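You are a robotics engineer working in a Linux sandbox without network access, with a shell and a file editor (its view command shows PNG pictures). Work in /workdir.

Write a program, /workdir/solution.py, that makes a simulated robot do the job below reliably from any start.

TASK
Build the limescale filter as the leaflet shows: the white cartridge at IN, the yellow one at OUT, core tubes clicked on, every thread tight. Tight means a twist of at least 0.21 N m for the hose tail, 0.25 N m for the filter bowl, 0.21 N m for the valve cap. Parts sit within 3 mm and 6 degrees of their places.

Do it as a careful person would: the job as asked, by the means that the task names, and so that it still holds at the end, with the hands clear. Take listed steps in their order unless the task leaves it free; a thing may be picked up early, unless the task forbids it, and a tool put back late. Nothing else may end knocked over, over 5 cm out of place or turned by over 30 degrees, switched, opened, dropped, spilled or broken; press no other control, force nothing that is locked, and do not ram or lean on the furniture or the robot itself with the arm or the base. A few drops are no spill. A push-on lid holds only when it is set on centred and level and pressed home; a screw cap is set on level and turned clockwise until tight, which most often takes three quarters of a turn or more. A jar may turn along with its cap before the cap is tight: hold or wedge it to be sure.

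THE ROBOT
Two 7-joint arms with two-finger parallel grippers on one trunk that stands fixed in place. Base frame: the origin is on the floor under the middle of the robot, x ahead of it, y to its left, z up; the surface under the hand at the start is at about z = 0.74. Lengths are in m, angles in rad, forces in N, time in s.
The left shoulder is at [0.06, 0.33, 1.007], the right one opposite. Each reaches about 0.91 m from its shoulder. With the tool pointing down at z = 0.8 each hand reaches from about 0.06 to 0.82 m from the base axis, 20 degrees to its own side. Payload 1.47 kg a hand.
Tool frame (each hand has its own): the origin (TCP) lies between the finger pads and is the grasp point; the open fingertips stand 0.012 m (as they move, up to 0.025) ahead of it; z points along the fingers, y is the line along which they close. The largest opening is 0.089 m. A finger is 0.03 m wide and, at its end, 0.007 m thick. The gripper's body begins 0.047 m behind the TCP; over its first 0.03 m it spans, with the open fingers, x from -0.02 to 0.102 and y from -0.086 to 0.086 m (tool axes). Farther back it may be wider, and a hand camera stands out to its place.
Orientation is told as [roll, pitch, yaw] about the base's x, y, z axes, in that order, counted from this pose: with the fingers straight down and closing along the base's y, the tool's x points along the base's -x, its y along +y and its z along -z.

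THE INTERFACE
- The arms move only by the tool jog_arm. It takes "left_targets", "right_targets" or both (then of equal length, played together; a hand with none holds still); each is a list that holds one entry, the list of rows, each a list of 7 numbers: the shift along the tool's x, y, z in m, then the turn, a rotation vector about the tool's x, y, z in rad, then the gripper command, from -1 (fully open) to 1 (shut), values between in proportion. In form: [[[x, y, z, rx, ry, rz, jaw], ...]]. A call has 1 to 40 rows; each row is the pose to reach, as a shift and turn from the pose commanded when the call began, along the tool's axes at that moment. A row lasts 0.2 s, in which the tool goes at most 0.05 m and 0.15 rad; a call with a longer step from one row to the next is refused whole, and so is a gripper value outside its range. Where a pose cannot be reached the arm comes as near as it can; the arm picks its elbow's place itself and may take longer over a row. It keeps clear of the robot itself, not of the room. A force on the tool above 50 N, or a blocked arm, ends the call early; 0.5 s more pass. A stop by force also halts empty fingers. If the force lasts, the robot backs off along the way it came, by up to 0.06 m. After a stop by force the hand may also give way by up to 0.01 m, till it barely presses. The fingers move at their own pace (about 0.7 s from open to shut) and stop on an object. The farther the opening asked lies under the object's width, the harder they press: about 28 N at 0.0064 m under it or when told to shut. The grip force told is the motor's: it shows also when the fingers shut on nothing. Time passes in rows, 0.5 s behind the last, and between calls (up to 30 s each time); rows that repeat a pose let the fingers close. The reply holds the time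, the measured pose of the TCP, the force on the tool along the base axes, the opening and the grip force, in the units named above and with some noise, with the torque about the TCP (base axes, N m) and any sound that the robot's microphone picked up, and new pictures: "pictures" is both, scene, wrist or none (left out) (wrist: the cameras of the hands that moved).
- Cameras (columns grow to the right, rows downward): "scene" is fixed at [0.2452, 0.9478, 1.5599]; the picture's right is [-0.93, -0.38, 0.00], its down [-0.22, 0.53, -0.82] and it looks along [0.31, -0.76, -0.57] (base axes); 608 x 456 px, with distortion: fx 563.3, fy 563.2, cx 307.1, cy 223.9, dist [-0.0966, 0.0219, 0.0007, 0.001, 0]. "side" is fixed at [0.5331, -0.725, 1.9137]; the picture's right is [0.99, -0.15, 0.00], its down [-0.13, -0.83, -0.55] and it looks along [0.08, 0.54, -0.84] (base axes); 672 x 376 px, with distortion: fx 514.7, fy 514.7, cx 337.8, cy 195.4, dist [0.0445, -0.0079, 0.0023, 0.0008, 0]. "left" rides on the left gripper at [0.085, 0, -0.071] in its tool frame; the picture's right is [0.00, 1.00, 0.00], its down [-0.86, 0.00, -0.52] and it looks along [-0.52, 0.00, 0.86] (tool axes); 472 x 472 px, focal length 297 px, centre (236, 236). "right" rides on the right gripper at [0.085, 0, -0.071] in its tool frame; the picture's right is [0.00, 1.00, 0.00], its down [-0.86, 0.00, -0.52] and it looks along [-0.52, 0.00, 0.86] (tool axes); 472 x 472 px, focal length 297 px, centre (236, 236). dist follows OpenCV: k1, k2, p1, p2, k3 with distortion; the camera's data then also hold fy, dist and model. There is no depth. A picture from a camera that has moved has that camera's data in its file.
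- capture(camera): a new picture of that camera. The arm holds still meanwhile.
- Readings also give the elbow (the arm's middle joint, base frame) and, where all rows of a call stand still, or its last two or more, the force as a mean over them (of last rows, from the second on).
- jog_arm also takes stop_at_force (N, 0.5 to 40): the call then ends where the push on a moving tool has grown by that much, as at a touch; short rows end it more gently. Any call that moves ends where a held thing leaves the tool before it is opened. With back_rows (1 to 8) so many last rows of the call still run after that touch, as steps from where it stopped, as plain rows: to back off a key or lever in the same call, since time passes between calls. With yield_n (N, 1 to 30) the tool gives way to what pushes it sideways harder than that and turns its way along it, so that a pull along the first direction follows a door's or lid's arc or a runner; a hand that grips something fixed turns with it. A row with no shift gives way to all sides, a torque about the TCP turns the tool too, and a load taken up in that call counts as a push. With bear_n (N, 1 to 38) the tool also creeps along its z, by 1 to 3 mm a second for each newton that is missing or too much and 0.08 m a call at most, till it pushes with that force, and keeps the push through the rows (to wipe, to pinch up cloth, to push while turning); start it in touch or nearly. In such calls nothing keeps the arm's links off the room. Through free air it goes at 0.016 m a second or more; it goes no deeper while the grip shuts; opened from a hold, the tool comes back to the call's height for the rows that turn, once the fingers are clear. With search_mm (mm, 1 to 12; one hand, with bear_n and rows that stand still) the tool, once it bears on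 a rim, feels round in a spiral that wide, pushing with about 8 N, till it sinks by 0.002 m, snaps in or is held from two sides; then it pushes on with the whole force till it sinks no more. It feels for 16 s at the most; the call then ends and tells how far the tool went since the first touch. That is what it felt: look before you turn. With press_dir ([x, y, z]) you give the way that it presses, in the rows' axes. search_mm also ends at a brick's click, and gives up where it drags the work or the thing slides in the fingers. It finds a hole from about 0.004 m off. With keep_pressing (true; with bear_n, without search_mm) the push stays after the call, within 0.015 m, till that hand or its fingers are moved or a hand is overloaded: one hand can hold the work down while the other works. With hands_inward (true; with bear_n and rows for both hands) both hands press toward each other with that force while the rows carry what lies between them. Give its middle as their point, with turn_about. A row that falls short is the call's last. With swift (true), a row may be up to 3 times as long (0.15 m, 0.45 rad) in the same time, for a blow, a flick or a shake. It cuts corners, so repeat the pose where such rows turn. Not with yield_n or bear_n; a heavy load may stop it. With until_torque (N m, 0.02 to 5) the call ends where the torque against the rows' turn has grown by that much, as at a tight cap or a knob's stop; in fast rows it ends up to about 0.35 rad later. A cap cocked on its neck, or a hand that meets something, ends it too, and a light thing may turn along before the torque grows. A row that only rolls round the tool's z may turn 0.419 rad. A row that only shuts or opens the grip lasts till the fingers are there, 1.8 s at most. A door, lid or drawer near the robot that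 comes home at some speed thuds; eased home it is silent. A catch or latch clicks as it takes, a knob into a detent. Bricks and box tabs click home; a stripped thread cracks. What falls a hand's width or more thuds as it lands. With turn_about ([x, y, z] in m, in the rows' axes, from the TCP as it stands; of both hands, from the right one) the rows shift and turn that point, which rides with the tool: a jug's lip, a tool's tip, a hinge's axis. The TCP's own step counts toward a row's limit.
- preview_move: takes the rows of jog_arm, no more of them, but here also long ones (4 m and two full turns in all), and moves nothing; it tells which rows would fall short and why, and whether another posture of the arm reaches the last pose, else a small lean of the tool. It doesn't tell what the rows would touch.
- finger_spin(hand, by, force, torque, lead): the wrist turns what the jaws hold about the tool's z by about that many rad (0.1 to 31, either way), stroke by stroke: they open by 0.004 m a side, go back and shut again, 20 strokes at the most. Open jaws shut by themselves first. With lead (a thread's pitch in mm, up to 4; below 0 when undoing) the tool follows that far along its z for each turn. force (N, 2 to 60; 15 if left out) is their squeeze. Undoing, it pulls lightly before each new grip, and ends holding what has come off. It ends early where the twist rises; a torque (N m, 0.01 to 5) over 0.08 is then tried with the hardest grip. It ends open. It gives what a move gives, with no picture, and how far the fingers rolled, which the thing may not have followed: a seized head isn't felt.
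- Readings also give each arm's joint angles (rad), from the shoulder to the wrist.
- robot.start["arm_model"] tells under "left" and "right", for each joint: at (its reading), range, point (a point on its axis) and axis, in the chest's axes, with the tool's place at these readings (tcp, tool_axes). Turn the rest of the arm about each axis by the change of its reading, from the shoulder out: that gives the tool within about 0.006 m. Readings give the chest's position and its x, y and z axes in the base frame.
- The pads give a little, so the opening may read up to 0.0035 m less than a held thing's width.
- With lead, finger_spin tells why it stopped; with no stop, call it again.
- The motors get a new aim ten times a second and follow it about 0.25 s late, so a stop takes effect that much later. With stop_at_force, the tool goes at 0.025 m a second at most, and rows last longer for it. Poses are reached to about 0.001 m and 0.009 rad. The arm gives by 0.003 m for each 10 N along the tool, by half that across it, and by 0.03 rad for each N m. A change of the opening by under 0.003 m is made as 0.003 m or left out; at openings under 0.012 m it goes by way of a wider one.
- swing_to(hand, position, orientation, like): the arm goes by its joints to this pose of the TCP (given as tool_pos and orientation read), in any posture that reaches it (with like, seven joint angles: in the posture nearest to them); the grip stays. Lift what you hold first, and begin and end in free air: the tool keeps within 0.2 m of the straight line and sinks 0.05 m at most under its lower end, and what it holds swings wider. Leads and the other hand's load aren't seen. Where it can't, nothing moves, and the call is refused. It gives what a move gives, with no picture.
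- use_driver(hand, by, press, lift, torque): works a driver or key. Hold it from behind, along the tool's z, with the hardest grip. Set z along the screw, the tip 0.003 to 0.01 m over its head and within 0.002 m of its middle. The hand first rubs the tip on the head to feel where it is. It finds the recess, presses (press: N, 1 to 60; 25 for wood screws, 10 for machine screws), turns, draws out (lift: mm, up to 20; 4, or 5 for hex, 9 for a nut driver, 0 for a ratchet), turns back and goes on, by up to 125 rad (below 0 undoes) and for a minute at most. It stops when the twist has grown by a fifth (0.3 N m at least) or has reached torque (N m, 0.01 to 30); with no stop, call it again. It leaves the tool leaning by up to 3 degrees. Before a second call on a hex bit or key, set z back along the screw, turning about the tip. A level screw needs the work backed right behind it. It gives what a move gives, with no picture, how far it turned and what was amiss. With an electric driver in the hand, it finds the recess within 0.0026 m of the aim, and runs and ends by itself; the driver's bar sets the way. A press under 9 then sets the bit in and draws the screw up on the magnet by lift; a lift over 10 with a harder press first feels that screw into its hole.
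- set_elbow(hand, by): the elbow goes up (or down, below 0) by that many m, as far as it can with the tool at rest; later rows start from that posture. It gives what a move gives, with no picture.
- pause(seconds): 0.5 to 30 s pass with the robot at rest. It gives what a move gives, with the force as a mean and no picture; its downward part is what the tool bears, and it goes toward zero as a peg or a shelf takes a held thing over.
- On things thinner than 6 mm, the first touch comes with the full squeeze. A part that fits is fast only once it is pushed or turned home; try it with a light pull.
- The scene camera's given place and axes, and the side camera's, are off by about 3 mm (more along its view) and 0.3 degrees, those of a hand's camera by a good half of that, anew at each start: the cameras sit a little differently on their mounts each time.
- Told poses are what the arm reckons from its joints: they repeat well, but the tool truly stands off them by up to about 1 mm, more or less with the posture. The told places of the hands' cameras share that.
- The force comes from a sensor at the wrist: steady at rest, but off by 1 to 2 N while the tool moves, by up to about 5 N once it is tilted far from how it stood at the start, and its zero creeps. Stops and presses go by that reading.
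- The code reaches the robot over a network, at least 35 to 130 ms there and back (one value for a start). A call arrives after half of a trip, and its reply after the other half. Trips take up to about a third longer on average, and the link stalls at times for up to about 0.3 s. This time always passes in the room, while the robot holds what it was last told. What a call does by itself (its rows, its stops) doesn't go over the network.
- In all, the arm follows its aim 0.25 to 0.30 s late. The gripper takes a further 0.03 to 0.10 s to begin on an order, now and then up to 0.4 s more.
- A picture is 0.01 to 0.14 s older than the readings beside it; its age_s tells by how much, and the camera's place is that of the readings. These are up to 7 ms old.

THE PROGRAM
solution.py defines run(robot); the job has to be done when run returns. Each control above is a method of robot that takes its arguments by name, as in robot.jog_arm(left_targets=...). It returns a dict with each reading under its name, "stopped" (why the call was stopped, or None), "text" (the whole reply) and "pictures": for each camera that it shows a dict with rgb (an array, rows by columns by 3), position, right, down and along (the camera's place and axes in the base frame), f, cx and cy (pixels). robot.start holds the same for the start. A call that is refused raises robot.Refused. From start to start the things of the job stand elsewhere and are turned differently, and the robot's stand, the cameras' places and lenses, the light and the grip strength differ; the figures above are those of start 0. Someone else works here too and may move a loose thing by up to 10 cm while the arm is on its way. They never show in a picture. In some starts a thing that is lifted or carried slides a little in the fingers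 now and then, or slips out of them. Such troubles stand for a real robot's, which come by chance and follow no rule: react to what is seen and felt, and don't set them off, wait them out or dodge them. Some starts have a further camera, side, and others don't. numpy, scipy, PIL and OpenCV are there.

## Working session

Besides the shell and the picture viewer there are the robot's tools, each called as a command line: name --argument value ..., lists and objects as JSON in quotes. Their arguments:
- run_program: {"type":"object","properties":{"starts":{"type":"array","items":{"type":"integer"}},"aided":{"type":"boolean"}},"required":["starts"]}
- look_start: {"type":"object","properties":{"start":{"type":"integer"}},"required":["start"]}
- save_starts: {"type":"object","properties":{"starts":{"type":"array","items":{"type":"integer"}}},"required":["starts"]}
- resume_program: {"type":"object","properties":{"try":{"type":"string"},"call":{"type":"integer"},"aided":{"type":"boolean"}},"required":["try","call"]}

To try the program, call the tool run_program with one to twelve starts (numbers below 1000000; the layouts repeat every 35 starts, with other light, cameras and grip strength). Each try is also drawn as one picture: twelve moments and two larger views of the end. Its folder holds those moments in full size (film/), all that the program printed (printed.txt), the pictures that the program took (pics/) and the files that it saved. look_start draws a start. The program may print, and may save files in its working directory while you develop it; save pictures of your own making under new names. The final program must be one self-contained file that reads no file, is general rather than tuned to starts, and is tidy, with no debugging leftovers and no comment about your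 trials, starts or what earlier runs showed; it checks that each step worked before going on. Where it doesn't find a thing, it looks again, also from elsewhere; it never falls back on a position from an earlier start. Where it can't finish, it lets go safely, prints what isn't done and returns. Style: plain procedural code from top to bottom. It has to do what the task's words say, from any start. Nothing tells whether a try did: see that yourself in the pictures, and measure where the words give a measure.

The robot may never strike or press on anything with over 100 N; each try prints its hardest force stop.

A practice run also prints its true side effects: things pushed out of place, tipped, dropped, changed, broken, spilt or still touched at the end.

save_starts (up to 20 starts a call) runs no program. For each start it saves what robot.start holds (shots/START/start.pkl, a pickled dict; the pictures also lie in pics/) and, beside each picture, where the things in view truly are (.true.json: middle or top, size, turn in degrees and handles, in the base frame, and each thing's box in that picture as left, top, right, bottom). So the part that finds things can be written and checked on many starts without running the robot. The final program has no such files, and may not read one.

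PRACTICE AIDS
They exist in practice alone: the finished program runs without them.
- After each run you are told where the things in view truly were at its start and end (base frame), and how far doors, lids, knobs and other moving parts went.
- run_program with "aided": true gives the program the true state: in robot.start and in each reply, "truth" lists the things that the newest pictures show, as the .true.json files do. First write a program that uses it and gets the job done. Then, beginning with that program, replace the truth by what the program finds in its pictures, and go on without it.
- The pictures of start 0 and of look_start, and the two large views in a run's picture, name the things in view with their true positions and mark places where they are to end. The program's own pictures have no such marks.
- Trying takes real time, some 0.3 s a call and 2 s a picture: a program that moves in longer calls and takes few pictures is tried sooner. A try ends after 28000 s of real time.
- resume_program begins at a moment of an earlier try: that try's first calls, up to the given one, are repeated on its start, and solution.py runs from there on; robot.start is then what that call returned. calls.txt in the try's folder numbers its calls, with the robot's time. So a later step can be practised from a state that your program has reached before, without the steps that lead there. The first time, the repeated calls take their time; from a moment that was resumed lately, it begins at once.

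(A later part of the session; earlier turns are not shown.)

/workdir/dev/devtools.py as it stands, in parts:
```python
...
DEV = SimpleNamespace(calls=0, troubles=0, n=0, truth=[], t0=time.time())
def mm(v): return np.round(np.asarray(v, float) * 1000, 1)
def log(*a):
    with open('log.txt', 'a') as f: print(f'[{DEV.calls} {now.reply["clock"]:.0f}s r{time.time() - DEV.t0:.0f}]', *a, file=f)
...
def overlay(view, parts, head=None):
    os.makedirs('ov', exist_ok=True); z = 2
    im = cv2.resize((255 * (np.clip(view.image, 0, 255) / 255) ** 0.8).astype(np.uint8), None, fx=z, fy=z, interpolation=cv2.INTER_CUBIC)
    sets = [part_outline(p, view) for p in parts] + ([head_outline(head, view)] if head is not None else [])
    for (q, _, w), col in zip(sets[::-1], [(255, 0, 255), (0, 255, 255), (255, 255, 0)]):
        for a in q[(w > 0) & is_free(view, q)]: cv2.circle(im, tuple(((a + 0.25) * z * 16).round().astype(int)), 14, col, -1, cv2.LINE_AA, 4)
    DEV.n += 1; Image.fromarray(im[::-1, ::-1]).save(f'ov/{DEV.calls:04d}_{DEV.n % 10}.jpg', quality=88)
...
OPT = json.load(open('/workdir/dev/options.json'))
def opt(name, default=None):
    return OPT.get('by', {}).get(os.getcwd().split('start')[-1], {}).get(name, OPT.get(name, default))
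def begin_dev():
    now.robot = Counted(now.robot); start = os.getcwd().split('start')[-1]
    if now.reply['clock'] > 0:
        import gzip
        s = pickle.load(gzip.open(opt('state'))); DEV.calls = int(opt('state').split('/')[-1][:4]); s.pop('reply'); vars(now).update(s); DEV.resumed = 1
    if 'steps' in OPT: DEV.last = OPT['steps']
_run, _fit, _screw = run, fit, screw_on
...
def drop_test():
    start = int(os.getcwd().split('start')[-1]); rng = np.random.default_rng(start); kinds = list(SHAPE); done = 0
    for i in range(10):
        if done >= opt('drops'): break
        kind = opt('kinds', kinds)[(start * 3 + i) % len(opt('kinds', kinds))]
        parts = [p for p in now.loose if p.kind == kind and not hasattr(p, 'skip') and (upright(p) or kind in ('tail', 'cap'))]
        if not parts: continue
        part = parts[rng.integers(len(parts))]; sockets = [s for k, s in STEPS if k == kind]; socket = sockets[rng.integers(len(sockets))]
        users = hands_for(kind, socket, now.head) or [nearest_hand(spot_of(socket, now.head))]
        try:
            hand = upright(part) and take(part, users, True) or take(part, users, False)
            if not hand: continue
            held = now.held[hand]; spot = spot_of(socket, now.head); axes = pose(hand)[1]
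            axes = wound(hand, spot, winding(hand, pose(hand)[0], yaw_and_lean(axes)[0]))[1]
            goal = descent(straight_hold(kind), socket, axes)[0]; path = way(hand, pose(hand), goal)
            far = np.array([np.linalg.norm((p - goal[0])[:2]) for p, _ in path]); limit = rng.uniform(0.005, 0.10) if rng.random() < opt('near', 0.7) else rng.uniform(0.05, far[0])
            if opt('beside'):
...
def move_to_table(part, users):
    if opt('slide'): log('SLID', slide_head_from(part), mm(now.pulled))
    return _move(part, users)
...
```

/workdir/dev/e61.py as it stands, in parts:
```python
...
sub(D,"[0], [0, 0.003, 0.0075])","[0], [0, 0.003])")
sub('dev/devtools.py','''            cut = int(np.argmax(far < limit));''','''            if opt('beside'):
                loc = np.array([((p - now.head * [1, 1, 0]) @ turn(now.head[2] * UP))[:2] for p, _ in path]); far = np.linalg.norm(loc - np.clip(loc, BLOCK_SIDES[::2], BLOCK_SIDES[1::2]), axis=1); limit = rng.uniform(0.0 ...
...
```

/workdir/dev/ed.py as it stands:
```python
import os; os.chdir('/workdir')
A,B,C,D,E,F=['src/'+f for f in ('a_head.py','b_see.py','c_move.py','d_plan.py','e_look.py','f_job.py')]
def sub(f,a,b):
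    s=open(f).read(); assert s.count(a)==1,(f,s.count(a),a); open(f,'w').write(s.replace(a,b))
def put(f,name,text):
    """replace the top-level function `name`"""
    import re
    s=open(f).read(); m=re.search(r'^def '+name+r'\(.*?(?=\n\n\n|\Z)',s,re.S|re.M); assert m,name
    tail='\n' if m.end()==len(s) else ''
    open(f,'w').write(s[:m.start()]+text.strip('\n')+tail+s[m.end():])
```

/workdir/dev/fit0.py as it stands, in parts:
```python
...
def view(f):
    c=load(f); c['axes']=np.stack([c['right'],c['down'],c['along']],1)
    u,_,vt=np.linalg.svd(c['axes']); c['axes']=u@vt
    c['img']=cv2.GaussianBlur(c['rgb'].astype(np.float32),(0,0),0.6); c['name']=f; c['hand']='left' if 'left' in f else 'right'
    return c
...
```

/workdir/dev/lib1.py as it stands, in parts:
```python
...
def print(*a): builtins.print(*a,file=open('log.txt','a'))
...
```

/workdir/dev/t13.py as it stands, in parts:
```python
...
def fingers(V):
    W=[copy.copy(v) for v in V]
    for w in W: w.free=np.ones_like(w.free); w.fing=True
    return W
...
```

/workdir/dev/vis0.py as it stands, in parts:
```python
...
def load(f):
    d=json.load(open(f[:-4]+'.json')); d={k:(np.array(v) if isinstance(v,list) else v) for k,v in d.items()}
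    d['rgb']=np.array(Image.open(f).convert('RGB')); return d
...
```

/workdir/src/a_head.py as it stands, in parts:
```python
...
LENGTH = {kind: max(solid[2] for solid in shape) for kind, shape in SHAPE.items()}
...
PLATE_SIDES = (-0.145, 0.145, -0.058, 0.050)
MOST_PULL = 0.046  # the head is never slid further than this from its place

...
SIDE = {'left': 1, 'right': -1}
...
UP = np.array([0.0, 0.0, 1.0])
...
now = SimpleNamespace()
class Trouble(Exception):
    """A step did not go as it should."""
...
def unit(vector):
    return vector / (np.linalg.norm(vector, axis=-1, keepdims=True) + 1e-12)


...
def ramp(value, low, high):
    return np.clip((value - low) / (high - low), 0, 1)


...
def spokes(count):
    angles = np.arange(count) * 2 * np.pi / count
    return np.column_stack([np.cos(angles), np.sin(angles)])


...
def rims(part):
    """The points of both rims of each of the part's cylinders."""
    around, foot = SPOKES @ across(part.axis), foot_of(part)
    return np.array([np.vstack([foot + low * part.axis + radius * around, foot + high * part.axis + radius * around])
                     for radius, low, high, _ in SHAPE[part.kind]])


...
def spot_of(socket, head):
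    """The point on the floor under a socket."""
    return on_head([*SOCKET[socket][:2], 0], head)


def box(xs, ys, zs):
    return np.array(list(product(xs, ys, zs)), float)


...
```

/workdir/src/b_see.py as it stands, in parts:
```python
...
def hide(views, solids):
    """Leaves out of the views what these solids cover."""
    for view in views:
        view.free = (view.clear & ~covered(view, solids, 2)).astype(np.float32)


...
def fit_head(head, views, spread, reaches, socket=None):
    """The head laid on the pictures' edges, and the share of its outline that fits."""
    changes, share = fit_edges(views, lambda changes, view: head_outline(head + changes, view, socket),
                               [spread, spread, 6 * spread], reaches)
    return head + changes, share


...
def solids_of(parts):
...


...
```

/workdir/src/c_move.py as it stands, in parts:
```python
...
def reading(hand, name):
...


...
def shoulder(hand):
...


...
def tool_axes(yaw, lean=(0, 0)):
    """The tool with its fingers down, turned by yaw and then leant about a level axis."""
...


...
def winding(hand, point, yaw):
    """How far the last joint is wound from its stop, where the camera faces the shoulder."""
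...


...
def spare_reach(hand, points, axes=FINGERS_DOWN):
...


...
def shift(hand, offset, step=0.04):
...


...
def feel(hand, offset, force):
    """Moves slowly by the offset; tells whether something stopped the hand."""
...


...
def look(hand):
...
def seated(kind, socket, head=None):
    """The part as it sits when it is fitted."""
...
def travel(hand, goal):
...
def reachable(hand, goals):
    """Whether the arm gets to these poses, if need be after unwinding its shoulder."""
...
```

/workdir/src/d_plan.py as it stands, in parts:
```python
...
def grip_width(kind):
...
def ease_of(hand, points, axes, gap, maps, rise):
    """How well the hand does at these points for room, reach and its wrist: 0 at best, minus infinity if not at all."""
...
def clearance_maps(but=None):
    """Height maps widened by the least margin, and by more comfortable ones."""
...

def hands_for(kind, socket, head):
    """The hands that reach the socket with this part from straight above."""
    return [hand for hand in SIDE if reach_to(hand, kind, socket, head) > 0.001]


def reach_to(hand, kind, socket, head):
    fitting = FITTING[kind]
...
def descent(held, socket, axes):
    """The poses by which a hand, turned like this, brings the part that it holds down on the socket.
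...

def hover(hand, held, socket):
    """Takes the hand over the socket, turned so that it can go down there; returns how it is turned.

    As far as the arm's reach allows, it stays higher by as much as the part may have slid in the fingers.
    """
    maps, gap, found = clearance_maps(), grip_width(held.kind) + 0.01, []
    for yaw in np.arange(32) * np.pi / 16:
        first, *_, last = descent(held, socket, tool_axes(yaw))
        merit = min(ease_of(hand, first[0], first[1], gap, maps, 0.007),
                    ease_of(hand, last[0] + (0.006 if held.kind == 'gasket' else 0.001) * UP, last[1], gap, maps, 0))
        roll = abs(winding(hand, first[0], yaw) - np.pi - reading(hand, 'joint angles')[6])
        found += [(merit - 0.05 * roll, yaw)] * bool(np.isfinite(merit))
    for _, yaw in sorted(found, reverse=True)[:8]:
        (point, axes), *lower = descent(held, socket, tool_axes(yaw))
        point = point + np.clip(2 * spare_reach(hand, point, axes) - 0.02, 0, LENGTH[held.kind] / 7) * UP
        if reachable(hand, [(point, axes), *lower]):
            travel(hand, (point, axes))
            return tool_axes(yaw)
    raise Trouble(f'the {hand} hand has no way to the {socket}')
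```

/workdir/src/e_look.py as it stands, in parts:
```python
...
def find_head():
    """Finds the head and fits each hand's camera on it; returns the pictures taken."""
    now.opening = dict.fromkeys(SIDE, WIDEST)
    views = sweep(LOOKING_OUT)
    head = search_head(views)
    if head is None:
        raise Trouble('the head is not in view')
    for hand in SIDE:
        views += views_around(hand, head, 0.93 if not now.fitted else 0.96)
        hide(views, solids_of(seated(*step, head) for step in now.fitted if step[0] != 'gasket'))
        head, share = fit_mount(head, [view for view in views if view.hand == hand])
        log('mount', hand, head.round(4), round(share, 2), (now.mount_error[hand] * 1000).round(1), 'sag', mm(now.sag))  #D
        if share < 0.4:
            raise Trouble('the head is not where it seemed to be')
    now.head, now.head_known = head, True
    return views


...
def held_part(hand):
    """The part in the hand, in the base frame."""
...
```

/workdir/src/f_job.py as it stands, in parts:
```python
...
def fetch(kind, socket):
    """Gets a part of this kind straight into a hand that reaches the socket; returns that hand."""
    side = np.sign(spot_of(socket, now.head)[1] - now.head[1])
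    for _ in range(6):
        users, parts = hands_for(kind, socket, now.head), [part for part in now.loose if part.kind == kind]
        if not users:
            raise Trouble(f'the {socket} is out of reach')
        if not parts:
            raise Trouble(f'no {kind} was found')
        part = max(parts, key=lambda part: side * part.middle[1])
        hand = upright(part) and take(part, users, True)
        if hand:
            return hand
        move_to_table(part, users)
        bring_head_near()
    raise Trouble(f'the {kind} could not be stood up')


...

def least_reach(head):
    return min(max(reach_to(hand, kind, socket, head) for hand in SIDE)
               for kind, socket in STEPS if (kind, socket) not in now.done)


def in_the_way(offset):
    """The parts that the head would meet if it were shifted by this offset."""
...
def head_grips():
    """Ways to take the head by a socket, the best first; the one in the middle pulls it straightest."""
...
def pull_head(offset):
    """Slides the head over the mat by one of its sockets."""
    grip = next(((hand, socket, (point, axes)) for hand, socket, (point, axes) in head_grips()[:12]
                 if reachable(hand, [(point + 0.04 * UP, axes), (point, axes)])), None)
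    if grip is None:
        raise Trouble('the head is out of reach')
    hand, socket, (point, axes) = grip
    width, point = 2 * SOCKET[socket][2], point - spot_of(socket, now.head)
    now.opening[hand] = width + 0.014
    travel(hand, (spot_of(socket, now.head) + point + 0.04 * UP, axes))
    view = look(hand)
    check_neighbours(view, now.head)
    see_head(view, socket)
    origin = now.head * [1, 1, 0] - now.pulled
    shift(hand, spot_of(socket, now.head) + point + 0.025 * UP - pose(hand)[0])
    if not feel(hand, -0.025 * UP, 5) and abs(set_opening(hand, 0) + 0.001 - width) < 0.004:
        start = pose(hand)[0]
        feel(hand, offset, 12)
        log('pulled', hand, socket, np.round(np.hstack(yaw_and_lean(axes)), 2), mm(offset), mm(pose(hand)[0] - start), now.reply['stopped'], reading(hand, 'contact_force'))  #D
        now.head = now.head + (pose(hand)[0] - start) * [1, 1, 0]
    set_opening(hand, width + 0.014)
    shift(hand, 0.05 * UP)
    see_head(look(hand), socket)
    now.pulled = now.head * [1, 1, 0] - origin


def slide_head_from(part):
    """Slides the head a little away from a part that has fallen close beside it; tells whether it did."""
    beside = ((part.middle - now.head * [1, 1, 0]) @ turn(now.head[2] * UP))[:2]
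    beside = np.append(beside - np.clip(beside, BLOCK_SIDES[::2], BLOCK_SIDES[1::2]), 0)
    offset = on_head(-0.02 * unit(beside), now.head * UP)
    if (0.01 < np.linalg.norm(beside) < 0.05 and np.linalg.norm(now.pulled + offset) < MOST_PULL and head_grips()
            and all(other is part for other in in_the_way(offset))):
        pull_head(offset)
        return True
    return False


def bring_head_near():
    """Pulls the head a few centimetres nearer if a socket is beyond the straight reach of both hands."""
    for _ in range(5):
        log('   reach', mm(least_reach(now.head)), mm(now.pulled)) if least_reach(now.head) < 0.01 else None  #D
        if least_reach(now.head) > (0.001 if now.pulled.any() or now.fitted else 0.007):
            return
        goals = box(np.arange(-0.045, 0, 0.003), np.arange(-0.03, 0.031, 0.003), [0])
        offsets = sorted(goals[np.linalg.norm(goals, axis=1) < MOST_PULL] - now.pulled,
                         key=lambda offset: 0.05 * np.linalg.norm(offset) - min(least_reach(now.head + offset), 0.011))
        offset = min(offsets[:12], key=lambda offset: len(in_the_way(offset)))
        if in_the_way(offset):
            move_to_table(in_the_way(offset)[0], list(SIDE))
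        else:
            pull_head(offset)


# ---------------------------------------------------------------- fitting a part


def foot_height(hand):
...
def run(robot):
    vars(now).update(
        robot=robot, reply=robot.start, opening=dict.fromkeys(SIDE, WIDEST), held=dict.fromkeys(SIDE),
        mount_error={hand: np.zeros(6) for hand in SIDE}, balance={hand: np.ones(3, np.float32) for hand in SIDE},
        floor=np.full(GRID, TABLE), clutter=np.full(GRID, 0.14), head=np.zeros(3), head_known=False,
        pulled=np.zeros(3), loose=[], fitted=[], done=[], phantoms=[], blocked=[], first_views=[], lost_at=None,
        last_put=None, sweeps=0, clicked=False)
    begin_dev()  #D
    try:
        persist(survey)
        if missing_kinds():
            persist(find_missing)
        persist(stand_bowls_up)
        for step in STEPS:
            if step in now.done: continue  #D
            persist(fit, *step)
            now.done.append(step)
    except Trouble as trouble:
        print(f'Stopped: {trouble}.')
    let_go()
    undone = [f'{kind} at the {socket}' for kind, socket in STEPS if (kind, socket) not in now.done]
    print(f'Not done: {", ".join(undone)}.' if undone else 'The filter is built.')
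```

```bash
cd /workdir && grep -h "pulled" runs/03*/log.txt | cut -c1-150 | awk '{$1=$2=$3=""; print}' | head -40; python3 - <<'E'
import glob,pickle,gzip,numpy as np,re
for d in sorted(glob.glob('runs/03[0-4]_*')):
    S=sorted(glob.glob(d+'/st/*.pkl'))
    if len(S)<15: continue
    H=[pickle.load(gzip.open(f))['head'] for f in S[1:]]
    k=[i for i,f in enumerate(S[1:]) if pickle.load(gzip.open(f))['fitted']][:1]
    if not k: continue
    print(d[5:],int(d.split('start')[-1])%35,'pull',((H[k[0]]-H[0])*[1000,1000,57.3]).round(1),'drift',((H[-1]-H[k[0]])*[1000,1000,57.3]).round(1))
E
```

```text
   pulled left valve port [ 1.19 0. -0. ] [-24. 9. 0.] [-22.1 8.2 0.5] None [ 4.8 -2.1 -0.4]
   pulled left valve port [ 1.18 0. -0. ] [-6. 6. 0.] [-5. 3.7 0. ] None [ 5. -5. 0.2]
   pulled left valve port [ 1.19 0. -0. ] [-12. 3. 0.] [-9.5 3.5 0.4] None [ 4.4 -2. -0.4]
   pulled left valve port [ 1.19 0. -0. ] [-24. 12. 0.] [-21.6 10.1 0.3] None [ 5. -2.8 0.5]
   pulled left valve port [ 1.26 0. -0. ] [-12. 9. 0.] [-10.6 6.3 0.4] None [ 3. -3.4 0.5]
   pulled left valve port [ 1.12 0. -0. ] [-27. -15. 0.] [-12.4 -3.8 0.1] stopped in row 7 (left hand): the force on the tool cha
   pulled left valve port [ 1.1 0. -0. ] [-15.3 -4.1 0. ] [-12.5 -1.1 -0.1] None [ 4.2 1.6 -0.1]
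   pulled left valve port [ 1.12 0. -0. ] [-24. -15. 0.] [-19.5 -10.6 0.1] None [ 7. 2.8 -0.2]
   pulled right valve port [-1.1 0. -0. ] [-24. 9. 0.] [-20.3 5.7 0. ] None [ 4.4 -2.4 0. ]
   pulled left valve port [ 1.19 0. -0. ] [-24. 9. 0.] [-21.8 7.4 0.7] None [ 5.2 -2.8 -0.6]
   pulled left valve port [-2.85 0. -0. ] [-36. 15. 0.] [-34.4 10.3 0.6] None [ 5.3 -2.6 0.3]
   pulled left valve port [ 1.26 0. -0. ] [-15. 6. 0.] [-13.9 4.9 0.1] None [ 6.5 -2.8 -0.4]
   pulled left valve port [ 2.8 -0.08 -0.23] [-42. 18. 0.] [-39.2 19.6 0.5] None [ 5.9 -2.3 -0.2]
   pulled left valve port [ 2.14 -0.07 -0.04] [-6. 6. 0.] [-4.1 4.5 0.3] None [ 5.5 -4.5 -0.5]
   pulled left valve port [ 1.26 0. -0. ] [-15. 6. 0.] [-12.2 4.4 0.3] None [ 4.2 -2.4 0. ]
   pulled left valve port [ 2.27 -0.18 -0.15] [-42. 18. 0.] [-38. 18.8 0.6] None [ 6.3 -2.3 1. ]
   pulled left valve port [ 1.75 -0.16 -0.03] [-4.5 0. 0. ] [-0.6 -0.1 0.1] None [ 7. -1.5 0.8]
   pulled left OUT neck [ 1.29 0. -0. ] [-4.6 0.2 0. ] [-1.3 0. -0.1] None [ 7. -1.1 0.8]
   pulled left OUT neck [ 1.29 0. -0. ] [-3.3 -0.6 0. ] [-0.9 0.2 0. ] None [ 5.9 -2.3 0.1]
   pulled left valve port [ 1.12 0. -0. ] [-27. -15. 0.] [-24.7 -11.3 0. ] None [3.8 3.9 0. ]
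   pulled left valve port [ 2.14 -0.07 -0.04] [-9. -3. 0.] [-4.5 1. 0.2] None [6.3 0.4 0.6]
031_start246 1 pull [-12.2   2.8  -1.6] drift [-1.6  0.9 -0.5]
031_start250 5 pull [1.4 2.  0.2] drift [-0.8  2.6  0. ]
031_start253 8 pull [-21.1   9.8  -3.6] drift [-0.2  1.5 -0.2]
031_start258 13 pull [-2.2 -0.3  0. ] drift [-5.5  0.  -1.4]
031_start267 22 pull [-7.   5.6 -1.8] drift [0.4 0.3 0.2]
031_start272 27 pull [-27.2  -5.9  -0.2] drift [-1.8  0.2  0.7]
031_start276 31 pull [-18.   -8.7   0.5] drift [-0.4  1.2 -0.8]
031_start279 34 pull [0.1 0.2 0.1] drift [-0.  -5.3  0.2]
032_start280 0 pull [-20.1   7.8   0.1] drift [ 5.4  2.8 -1.3]
032_start286 6 pull [ 2.1  0.6 -0. ] drift [ 1.7  1.5 -0.2]
032_start289 9 pull [-0.1  0.2  0.1] drift [ 3.   0.4 -0.3]
032_start294 14 pull [ 1.2  1.2 -0.1] drift [-2.3 -1.5 -0.5]
032_start295 15 pull [-21.5   7.5  -3.3] drift [-1.9  1.5  0.8]
032_start296 16 pull [-0.7  2.3 -0.1] drift [ 1.2 -1.2 -0.3]
032_start298 18 pull [-0.2  0.5 -0.4] drift [3.9 0.5 0.4]
032_start299 19 pull [-2.6 -0.2  0. ] drift [-2.2 -0.5  0.1]
032_start300 20 pull [-1.1  0.9 -0.1] drift [-0.8  1.6  0.1]
032_start305 25 pull [-32.3   5.2  -5.2] drift [-0.8  1.6 -0.3]
032_start306 26 pull [0.8 0.4 0.3] drift [0.4 0.2 0.6]
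032_start309 29 pull [ 1.3 -0.9  0.2] drift [-4.4 -0.1 -1. ]
033_start289 9 pull [ 0.5 -0.1  0.1] drift [ 2.3  2.1 -0.3]
033_start299 19 pull [-2.3 -0.4 -0. ] drift [-0.4  0.8  0.1]
033_start336 21 pull [ 0.9  0.3 -0. ] drift [ 2.8  1.3 -0.1]
033_start338 23 pull [-17.    3.7  -2.4] drift [-1.5  2.1  0.4]
033_start339 24 pull [-36.6  21.6   1. ] drift [0.  0.4 1.3]
033_start347 32 pull [-4.5  6.8  0.5] drift [-2.4  0.3 -0.4]
034_start364 14 pull [ 0.1  2.6 -0.1] drift [ 1.7  1.3 -0.6]
034_start371 21 pull [-2.   0.8 -0.5] drift [3.  0.5 0.7]
034_start374 24 pull [-35.9  19.2   0.1] drift [2.3 1.5 0.6]
034_start378 28 pull [0.  0.3 0.1] drift [ 2.8  0.4 -0.2]
034_start382 32 pull [-5.8  3.5  0.6] drift [ 1.7 -1.9 -0.9]
```

```bash
cd /workdir/dev && cat > e62.py <<'E'
from ed import *
sub(A,"MOST_PULL = 0.046 ","MOST_PULL = 0.044 ")
put(E,'see_head','''
def pieces_of(part):
    """The part as convex solids; a gasket's hole is left open."""
    if part.kind != 'gasket':
        return solids_of([part])
    outer = rims(part).reshape(2, -1, 3)
    wall = np.concatenate([outer, part.middle + 0.79 * (outer - part.middle)])
    return list(np.concatenate([wall, np.roll(wall, 1, axis=1)]).transpose(1, 0, 2))


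def see_head(view, socket):
    """Corrects the head's place from a close picture, most exactly at this socket; small corrections are likelier."""
    parts = now.loose + [seated(*step) for step in now.fitted if step[0] != 'gasket']
    hide([view], solids_of(parts) + (pieces_of(held_part(view.hand)) if now.held[view.hand] else []))
    near, far, spot = (5, 4, 3, 2, 1.5), (16, 12, 8, 6, 4, 3, 2, 1.5), spot_of(socket, now.head)
    guesses = [fit_head(now.head, [view], 0.002, near), fit_head(now.head, [view], 0.006, far)]
    whole = max(share for _, share in guesses)  #D
    if max(share for _, share in guesses) < 0.25:
        now.head_known = False
        log('   head share', whole); overlay(view, [], guesses[0][0])  #D
        raise Trouble('the head is not where it was')
    guesses += [fit_head(now.head + [x, y, 0], [view], 0.002, near, socket) for x, y in [(0, 0), *0.003 * spokes(6)]]
    guesses = [fit_head(head, [view], 0.001, (2, 1.5), socket) for head, _ in guesses]
    now.head = guesses[np.argmax([share - 0.2 * ramp(np.linalg.norm(spot_of(socket, head) - spot), 0, 0.004)
                                  for head, share in guesses])][0]
    log('   head', round(whole, 2), mm(spot_of(socket, now.head) - spot), [round(share, 2) for head, share in guesses if head is now.head], round(max(share for _, share in guesses), 2), 'yaw %.4f' % now.head[2])  #D
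    overlay(view, [held_part(view.hand)] if now.held[view.hand] else [], now.head)  #D
''')
sub(E,'''    now.head, now.head_known = head, True
''','''    now.origin = now.origin + (head - now.head) * [1, 1, 0]
    now.head, now.head_known = head, True
''')
put(D,'hands_for','''
def hands_for(kind, socket, head):
    """The hands that reach the socket with this part from straight above, or else the one that comes nearest."""
    reach = {hand: reach_to(hand, kind, socket, head) for hand in SIDE}
    return [hand for hand in SIDE if reach[hand] > 0.003 or reach[hand] == max(reach.values())]
''')
put(D,'hover','''
def hover(hand, held, socket):
    """Takes the hand over the socket, turned so that it can go down there; returns how it is turned.

    As far as the arm's reach allows, it stays higher by as much as the part may have slid in the fingers.
    At the very end of that reach it leans by a degree or so.
    """
    maps, gap = clearance_maps(), grip_width(held.kind) + 0.01
    inward = unit(np.cross(spot_of(socket, now.head) - shoulder(hand), UP))[:2]
    for lean in 0, 0.015, 0.03:
        found = []
        for yaw in np.arange(32) * np.pi / 16:
            first, *_, (point, axes) = descent(held, socket, tool_axes(yaw, lean * inward))
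            merit = min(ease_of(hand, *first, gap, maps, 0.007),
                        ease_of(hand, point + (0.006 if held.kind == 'gasket' else 0.001) * UP, axes, gap, maps, 0))
            roll = abs(winding(hand, first[0], yaw) - np.pi - reading(hand, 'joint angles')[6])
            found += [(merit - 0.05 * roll, yaw)] * bool(np.isfinite(merit))
        for _, yaw in sorted(found, reverse=True)[:8]:
            (point, axes), *lower = descent(held, socket, tool_axes(yaw, lean * inward))
            point = point + np.clip(2 * spare_reach(hand, point, axes) - 0.02, 0, LENGTH[held.kind] / 7) * UP
            if reachable(hand, [(point, axes), *lower]):
                log('   lean', lean, mm(spare_reach(hand, point, axes))) if lean else None  #D
                travel(hand, (point, axes))
                return tool_axes(yaw)
    raise Trouble(f'the {hand} hand has no way to the {socket}')
''')
sub(F,'''        if not users:
            raise Trouble(f'the {socket} is out of reach')
''','')
sub(F,'''    origin = now.head * [1, 1, 0] - now.pulled
    shift(hand, spot_of''','''    shift(hand, spot_of''')
sub(F,'''    see_head(look(hand), socket)
    now.pulled = now.head * [1, 1, 0] - origin
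''','''    see_head(look(hand), socket)
''')
sub(F,"        feel(hand, offset, 12)\n","        feel(hand, offset + 0.0025 * unit(offset), 12)  # the arm gives a little\n")
sub(F,'''def least_reach(head):''','''def pulled():
    """How far the head has been slid from where it was found."""
    return now.head * [1, 1, 0] - now.origin


def least_reach(head):''')
sub(F,"np.linalg.norm(now.pulled + offset) < MOST_PULL","np.linalg.norm(pulled() + offset) < MOST_PULL")
put(F,'bring_head_near','''
def bring_head_near():
    """Pulls the head a few centimetres nearer if a socket is at the end of both hands' straight reach."""
    for _ in range(5):
        reach = least_reach(now.head)
        log('   reach', mm(reach), mm(pulled())) if reach < 0.01 else None  #D
        if reach > (0.001 if now.fitted else 0.007):
            return
        goals = box(np.arange(-0.044, 0, 0.002), np.arange(-0.03, 0.031, 0.003), [0])
        offsets = sorted(goals[np.linalg.norm(goals, axis=1) < MOST_PULL] - pulled(),
                         key=lambda offset: 0.05 * np.linalg.norm(offset) - min(least_reach(now.head + offset), 0.011))
        offset = min(offsets[:12], key=lambda offset: len(in_the_way(offset)))
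        if least_reach(now.head + offset) < reach + 0.003 or not head_grips():
            return
        if in_the_way(offset):
            move_to_table(in_the_way(offset)[0], list(SIDE))
        else:
            pull_head(offset)
''')
sub(F,"pulled=np.zeros(3), loose","origin=np.zeros(3), loose")
sub('dev/devtools.py',"mm(now.pulled)","mm(pulled())")
sub('dev/devtools.py',"    if 'steps' in OPT: DEV.last","    globals()['MOST_PULL'] = opt('pull', MOST_PULL)\n    if 'steps' in OPT: DEV.last")
E
python3 e62.py; cd ..; grep -n "now.pulled" src/*.py; awk 'length>120 && !/#D$/' src/*.py; for s in 352 353 355 357; do echo "## $s"; grep -E "RESULT|STOOD|TROUBLE|SLID|pulled|closed|touched|^\[[0-9]+ [^]]*\] grip" runs/034_start$s/log.txt | cut -c1-180 | awk '/grip/ && !/ t[0-9]/ {skip=1; next} /closed/ && skip {skip=0; next} {print}'; done
```

```text
## 352
[34 44s r226] grip bow(779.6,-282.7,770.7 t98 y46 m1.02) right merit 2.24 [ 777.6 -284.7  781.6] [-2.34  0.19 -0.18] [ 0.   0.  11.3] [0.92 0.   0.38]
[39 84s r244]    closed 0.052 [-0.5  0.1 -0.2]
[44 96s r273]    touched True [-0.1 -0.7  0.6]
[48 98s r290] grip bow(459.9,-477.5,767.5 t91 y-113) right merit 4.90 [ 457.4 -483.4  778. ] [ 1.17  0.5  -0.21] [ 0.   0.  12.3] [ 0.87  0.   -0.5 ]
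[54 112s r310]    closed 0.0516 [-0.1  0.6  0.1]
[58 122s r335]    touched True [ 0.9 -1.  -1.7]
[92 175s r433] RESULT valve true None got ['val(601.6,-14.4,762.6 t3 y-176 m1.01)'] err None
[92 175s r433] STOOD valve 0 val(601.6,-14.4,762.6 t3 y-176 m1.01)
[112 208s r495] RESULT tube true None got ['tub(594.8,-178.2,784.4 m1.34)'] err None
[112 208s r495] STOOD tube 0 tub(594.8,-178.2,784.4 m1.34)
[197 409s r1747] RESULT strainer true None got [] err None
[200 425s r1773] grip val(601.6,-14.4,762.6 t3 y-176 m1.01) left merit 3.72 [588.6 -15.3 778.5] [-3.07  0.01 -0.18] [10.   0.  17.9] [ 0.13  0.   -0.99]
[205 437s r1797] TROUBLE the valve was met too early
[235 497s r1915] RESULT tube true None got ['tub(592.6,139.1,784.3 m1.32)'] err None
[235 497s r1915] STOOD tube 0 tub(592.6,139.1,784.3 m1.32)
[306 684s r2280] RESULT strainer true None got ['str(578.4,77.2,754.7 t90 y-165 m1.04)'] err None
[308 708s r2308] grip str(578.4,77.2,754.7 t90 y-165 m1.04) left merit 2.13 [570.   75.  776.2] [ 0.27  0.07 -0.25] [-3.  0. 23.] [ 0.97  0.   -0.26]
[313 720s r2328]    closed 0.0156 [-0.4 -0.1  0. ]
[318 738s r2367]    touched True [ 0.6 -0.4  3.1]
[321 741s r2372] STOOD strainer 1 str(405.3,94.6,751.5)
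## 353
[46 83s r219] grip bow(776.4,-243.8,772.3 t84 y-130 m1.10) right merit 4.90 [ 769.2 -252.5  783.4] [-2.26  0.42 -0.35] [ 4.   0.  15.3] [-0.79  0.   -0.61]
[48 88s r228] TROUBLE the bowl is not where it was
[59 101s r261] grip bow(834.0,-194.8,767.3 t93 y-120 m1.13) right merit 4.81 [ 827.  -207.1  778. ] [-2.09  0.61 -0.35] [ 4.   0.  17.3] [-0.79  0.   -0.61]
[66 118s r281]    closed 0.0515 [ 0.1 -0.2  0.3]
[70 128s r303]    touched True [ 0.5 -1.  -1. ]
[93 167s r376] RESULT tube true None got ['tub(579.3,125.4,784.4 m1.27)'] err None
[93 167s r376] STOOD tube 0 tub(579.3,125.4,784.4 m1.27)
[112 192s r418] RESULT strainer true None got ['str(587.1,42.6,758.5 m1.02)'] err None
[112 192s r418] STOOD strainer 0 str(587.1,42.6,758.5 m1.02)
[132 222s r472] RESULT cap true None got ['cap(540.5,27.0,761.0 t90 y166 m1.03)'] err None
[134 228s r480] grip cap(540.5,27.0,761.0 t90 y166 m1.03) left merit -5.20 [540.5  27.  773.9] [ 1.32 -0.   -0.  ] [ 0.   0.  12.9] [0. 1. 0.]
[139 238s r498]    closed 0.0261 [ 0.2 -0.6  0.1]
[143 251s r594]    touched True [ 0.2 -0.4  0.1]
[149 286s r1316] grip cap(415.4,146.2,754.0 t90 y-113) right merit 2.50 [415.4 146.2 766.8] [-1.96 -0.    0.  ] [ 0.   0.  12.8] [-1.  0. -0.]
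[153 300s r1341] grip cap(416.9,143.9,754.1 t90 y69) left merit 4.60 [422.  157.4 770.9] [-1.93 -0.49  0.18] [-4.   0.  21.8] [ 0.87  0.   -0.5 ]
[159 316s r1368]    closed 0.0271 [-0.6  0.   0.4]
[164 333s r1418]    touched True [ 0.1 -0.3  1. ]
[167 336s r1425] STOOD cap 2 cap(408.0,132.1,752.5)
[199 402s r1556] RESULT valve true None got ['val(587.2,14.5,752.9 t90 y17 m1.08)'] err None
[200 402s r1563] grip val(587.2,14.5,752.9 t90 y-163 m1.08) left merit -0.11 [571.    9.5 773.8] [-2.84  0.   -0.  ] [17.   0.  20.9] [-1.  0. -0.]
[205 415s r1577]    closed 0.0119 [-0.4 -0.4  0.4]
[210 435s r1618]    touched True [ 0.5 -0.2 -1.5]
[214 437s r1629] grip val(403.9,-159.6,745.9 t90 y-136) left merit 3.29 [ 390.  -173.   766.3] [-2.37  0.73 -0.75] [-8.   0.  26.9] [-0.5   0.   -0.87]
[220 457s r1656]    closed 0.0119 [0.1 0.4 0.5]
[225 473s r1689]    touched True [-0.6  0.1  0.3]
[228 476s r1696] STOOD valve 2 val(405.0,-156.4,751.9)
[247 512s r1773] RESULT tube true None got ['tub(593.5,-173.9,784.3 m1.32)'] err None
[247 512s r1773] STOOD tube 0 tub(593.5,-173.9,784.3 m1.32)
## 355
[45 93s r258] SLID False [0. 0. 0.]
[47 102s r284] grip bow(723.9,-174.2,773.4 t91 y-104 m1.14) right merit 4.86 [ 722.3 -180.3  783.9] [ 1.32  0.52 -0.13] [ 0.   0.  12.3] [ 0.87  0.   -0.5 ]
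[53 118s r312]    closed 0.052 [-0.3 -0.6 -0.2]
[57 129s r342]    touched True [ 0.9  1.1 -0.8]
[60 132s r349] SLID False [0. 0. 0.]
[64 146s r372] grip bow(718.6,277.2,773.2 t91 y-173 m0.92) left merit 3.89 [698.3 274.6 785.4] [-3.02  0.05 -0.4 ] [14.   0.  19.3] [-0.92  0.   -0.38]
[67 150s r385] grip bow(719.9,287.8,773.1 t96 y-175 m0.92) left merit 3.39 [697.5 285.8 787.5] [-3.05  0.04 -0.49] [13.   0.  23.3] [-0.92  0.   -0.38]
[70 153s r391] grip bow(716.8,293.0,774.2 t94 y-170 m0.92) left merit 3.22 [696.  289.2 787.4] [-2.96  0.08 -0.46] [13.   0.  21.3] [-0.92  0.   -0.38]
[76 165s r410]    closed 0.0511 [-0.3  0.1 -0.1]
[80 175s r434]    touched True [-0.5 -2.  -2.4]
[127 242s r584] RESULT strainer true None got [] err None
[149 297s r1449] RESULT valve true None got ['val(611.3,61.3,763.0 t2 y-150 m1.01)'] err None
[149 297s r1449] STOOD valve 0 val(611.3,61.3,763.0 t2 y-150 m1.01)
[206 460s r1812] RESULT strainer true None got ['str(589.5,194.9,755.0 t91 y-57 m1.12)'] err None
[206 460s r1812] SLID False [0. 0. 0.]
[208 482s r1844] grip str(589.5,194.9,755.0 t91 y-57 m1.12) left merit 1.42 [586.  200.4 774.2] [2.14 0.02 0.01] [ 7.  0. 19.] [ 1.  0. -0.]
[214 494s r1865]    closed 0.0157 [-0.2 -0.3 -0. ]
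[218 506s r1893]    touched True [-0.7 -0.  -1.4]
[221 509s r1902] SLID False [0. 0. 0.]
[222 509s r1905] grip str(409.2,-268.8,748.0 t86 y-157) left merit 3.75 [ 402.5 -271.7  769. ] [ 0.4   0.08 -0.18] [-3.  0. 22.] [ 0.97  0.   -0.26]
[228 524s r1928]    closed 0.0157 [-0.5 -0.4 -0.2]
[233 543s r1971]    touched True [-0.2 -0.7 -0.1]
[236 546s r1979] STOOD strainer 2 str(403.1,-160.4,751.5)
[237 546s r1989] grip val(611.3,61.3,763.0 t2 y-150 m1.01) left merit 3.41 [597.4  61.9 780. ] [ 3.07  0.01 -0.16] [11.   0.  18.9] [ 0.13  0.   -0.99]
[242 562s r2013] TROUBLE the valve was met too early
[396 942s r2694] RESULT strainer true None got ['str(736.4,-106.2,755.0 t90 y89 m1.06)'] err None
[396 942s r2694] SLID False [0. 0. 0.]
[397 942s r2710] grip str(736.4,-106.2,755.0 t90 y89 m1.06) right merit 1.87 [ 736.3 -109.8  776.8] [-1.59  0.26 -0.01] [-2.  0. 22.] [0.97 0.   0.26]
[402 967s r2732]    closed 0.016 [-0.5  0.1  0.8]
[407 980s r2760]    touched True [ 1.1  0.6 -0.1]
[410 983s r2767] SLID False [0. 0. 0.]
[412 986s r2771] grip str(401.0,-159.5,748.0 t91 y-67) right merit 3.52 [ 408.1 -176.3  766.4] [-1.17  0.97  0.41] [-7.  0. 25.] [-0.5   0.   -0.87]
[419 1001s r2793]    closed 0.016 [-0.6 -0.  -0. ]
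[424 1014s r2820]    touched True [ 0.1  0.6 -0.5]
[427 1017s r2826] STOOD strainer 2 str(406.7,-156.1,751.4)
[430 1026s r2840] grip val(611.2,61.4,763.2 t3 y-175 m1.03) left merit 3.34 [596.9  62.8 780.9] [ 3.04 -0.01 -0.17] [11.   0.  19.9] [ 0.13  0.   -0.99]
[435 1036s r2857] TROUBLE the valve was met too early
[559 1298s r3341] TROUBLE the right hand did not get where it was sent
## 357
[43 84s r260] grip bow(719.7,-323.4,773.3 t90 y83 m1.18) right merit 4.86 [ 719.8 -322.5  787. ] [-1.7  -0.52  0.07] [ 6.   0.  12.3] [ 0.87  0.   -0.5 ]
[49 103s r285]    closed 0.0513 [-0.4  0.6 -0.7]
[54 115s r317]    touched True [ 0.6 -0.2 -0.8]
[80 160s r390] RESULT ring true None got ['rin(588.1,190.9,753.1 m1.28)'] err None
[80 160s r390] STOOD ring 0 rin(588.1,190.9,753.1 m1.28)
[102 191s r453] RESULT gasket true None got ['gas(639.6,-84.0,791.1 t18 y-178 m1.16)'] err None
[104 199s r466] grip gas(639.6,-84.0,791.1 t18 y-178 m1.16) left merit 1.64 [631.5 -61.7 814.1] [-3.11  0.01 -0.31] [ 0.  22.6 24.1] [-0. -0. -1.]
[109 209s r485]    closed 0.0 [-0.4 -0.   0.3]
[111 212s r494] TROUBLE the gasket was not between the fingers
[148 272s r1396] STOOD gasket 0 gas(638.4,-86.4,791.1 t18 y-178 m1.16)
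[201 401s r1675] RESULT yellow cartridge true None got ['yel(623.8,208.4,764.3 t90 y91 m0.75)'] err None
[203 429s r1713] grip yel(623.8,208.4,764.3 t90 y91 m0.75) left merit 3.16 [623.3 240.5 782. ] [-1.55 -0.52 -0.01] [-19.    0.   31.4] [ 0.87  0.   -0.5 ]
[208 443s r1734] TROUBLE the yellow cartridge was met too early
[254 542s r1931] grip yel(623.9,208.5,764.3 t90 y91 m0.78) left merit 2.07 [619.7 247.3 781.2] [ 1.49 -0.92 -0.16] [10.   0.  41.4] [-0.61  0.   -0.79]
[260 556s r1952]    closed 0.0348 [ 0.3 -0.2  0.3]
[264 568s r1983]    touched True [1.1 0.2 0.9]
[267 572s r1990] STOOD yellow cartridge 2 yel(408.1,245.1,771.9)
[311 656s r2143] RESULT cap true None got ['cap(567.8,43.7,761.1 t90 y-180 m1.13)'] err None
[313 673s r2165] grip cap(567.8,43.7,761.1 t90 y-180 m1.13) right merit 3.88 [553.4  43.6 777.9] [ 0.01  0.   -0.52] [-4.   0.  21.8] [ 0.87  0.   -0.5 ]
[319 690s r2189]    closed 0.0279 [-0.  -0.  -0.1]
[323 704s r2219]    touched True [ 1.  -0.2 -1. ]
[326 707s r2225] STOOD cap 1 cap(409.1,-250.6,752.5)
[328 714s r2235] grip tai(508.8,-199.0,763.5 t89 y137 m0.88) left merit 2.75 [ 504.9 -195.3  777.2] [ 2.39 -0.35 -0.37] [-2.   0.  14.6] [-0.87  0.   -0.5 ]
[331 720s r2248] grip tai(504.6,-202.9,762.9 t89 y140 m0.88) left merit 2.87 [ 502.6 -201.2  778.1] [ 2.44 -0.32 -0.38] [-5.   0.  14.6] [-0.87  0.   -0.5 ]
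[336 732s r2264]    closed 0.0317 [0.1 0.2 0.1]
[377 814s r2405] RESULT tail true None got ['tai(520.9,-1.4,762.9 t91 y-43 m1.04)'] err None
[379 828s r2420] grip tai(520.9,-1.4,762.9 t91 y-43 m1.04) left merit 4.39 [522.2  -2.6 776.9] [2.4  0.28 0.3 ] [ 4.   0.  13.6] [ 0.92  0.   -0.38]
[384 841s r2436]    closed 0.0308 [-0.4  0.2  0.5]
[388 853s r2460]    touched True [ 1.  -0.2  0.9]
[391 855s r2466] STOOD tail 1 tai(405.3,-128.2,764.5)
[434 924s r2597] RESULT ring true None got ['rin(583.5,153.6,753.0 m1.33)'] err None
[434 924s r2597] STOOD ring 0 rin(583.5,153.6,753.0 m1.33)
```

```bash
cd /workdir; ls; ls dev | tr '\n' ' '; cat dev/options.json; cat dev/build.sh; wc -l src/*.py
```

```text
dev
pics
runs
shots
solution.py
src
start0
truth_all.py
__pycache__ all3.sh build.sh cls.py colstat.py colstat2.py data.py devtools.py drops.py e1.py e2.py e3.py e4.py e40.py e41.py e42.py e43.py e44.py e45.py e46.py e47.py e48.py e49.py e50.py e51.py e52.py e53.py e54.py e55.py e56.py e57.py e58.py e59.py e60.py e61.py e62.py ed.py fit0.py headfit.py k0.npy last.sh lg.sh lib0.py lib1.py mont.py off.py old options.json p1.py p2.py p3.py p4.py partfit.py sh.py t1.py t10.py t11.py t12.py t13.py t14.py t15.py t16.py t17.py t18.py t2.py t20.py t21.py t22.py t23.py t24.py t25.py t26.py t27.py t28.py t29.py t3.py t30.py t31.py t32.py t33.py t34.py t4.py t40.py t41.py t42.py t43.py t44.py t45.py t46.py t47.pkl t47.py t47b.py t48.py t49.py t5.py t50.py t51.py t52.py t53.py t54.py t6.py t60.py t61.py t62.py t63.py t64.py t65.py t66.py t67.py t68.py t69.py t7.py t70.py t71.py t72.py t8.py t9.py vis0.py {"troubles": 20, "real": 14000, "by": {"352": {"drops": 5, "regrip": 2, "near": 0.3, "beside": 1, "only": ["bowl"], "ends": 1, "kinds": ["valve", "tube", "strainer"]}, "353": {"drops": 5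, "regrip": 2, "near": 0.3, "beside": 1, "only": ["bowl"], "ends": 1, "kinds": ["strainer", "cap", "valve", "tube"]}, "355": {"drops": 5, "regrip": 2, "near": 0.3, "beside": 1, "slide": 1, "only": ["bowl"], "kinds": ["valve", "strainer"]}, "356": {"drops": 6, "regrip": 2, "near": 0.3, "beside": 1, "only": ["bowl"], "kinds": ["valve", "strainer", "tube"]}, "357": {"drops": 6, "regrip": 2, "near": 0.3, "beside": 1, "only": ["bowl"], "kinds": ["tail", "ring", "gasket", "yellow cartridge", "cap"]}}}
# dev/build.sh [final]
cd /workdir
if [ "$1" = final ]; then cat src/*.py | grep -v '#D$' > solution.py
else cat src/*.py dev/devtools.py | sed "s|^OPT = json.load.*|OPT = json.loads('$(cat dev/options.json)')|" > solution.py; fi
python3 -c "import ast;ast.parse(open('/workdir/solution.py').read())" && wc -l solution.py
true
   203 src/a_head.py
   601 src/b_see.py
   332 src/c_move.py
   224 src/d_plan.py
   253 src/e_look.py
   568 src/f_job.py
  2181 total
```

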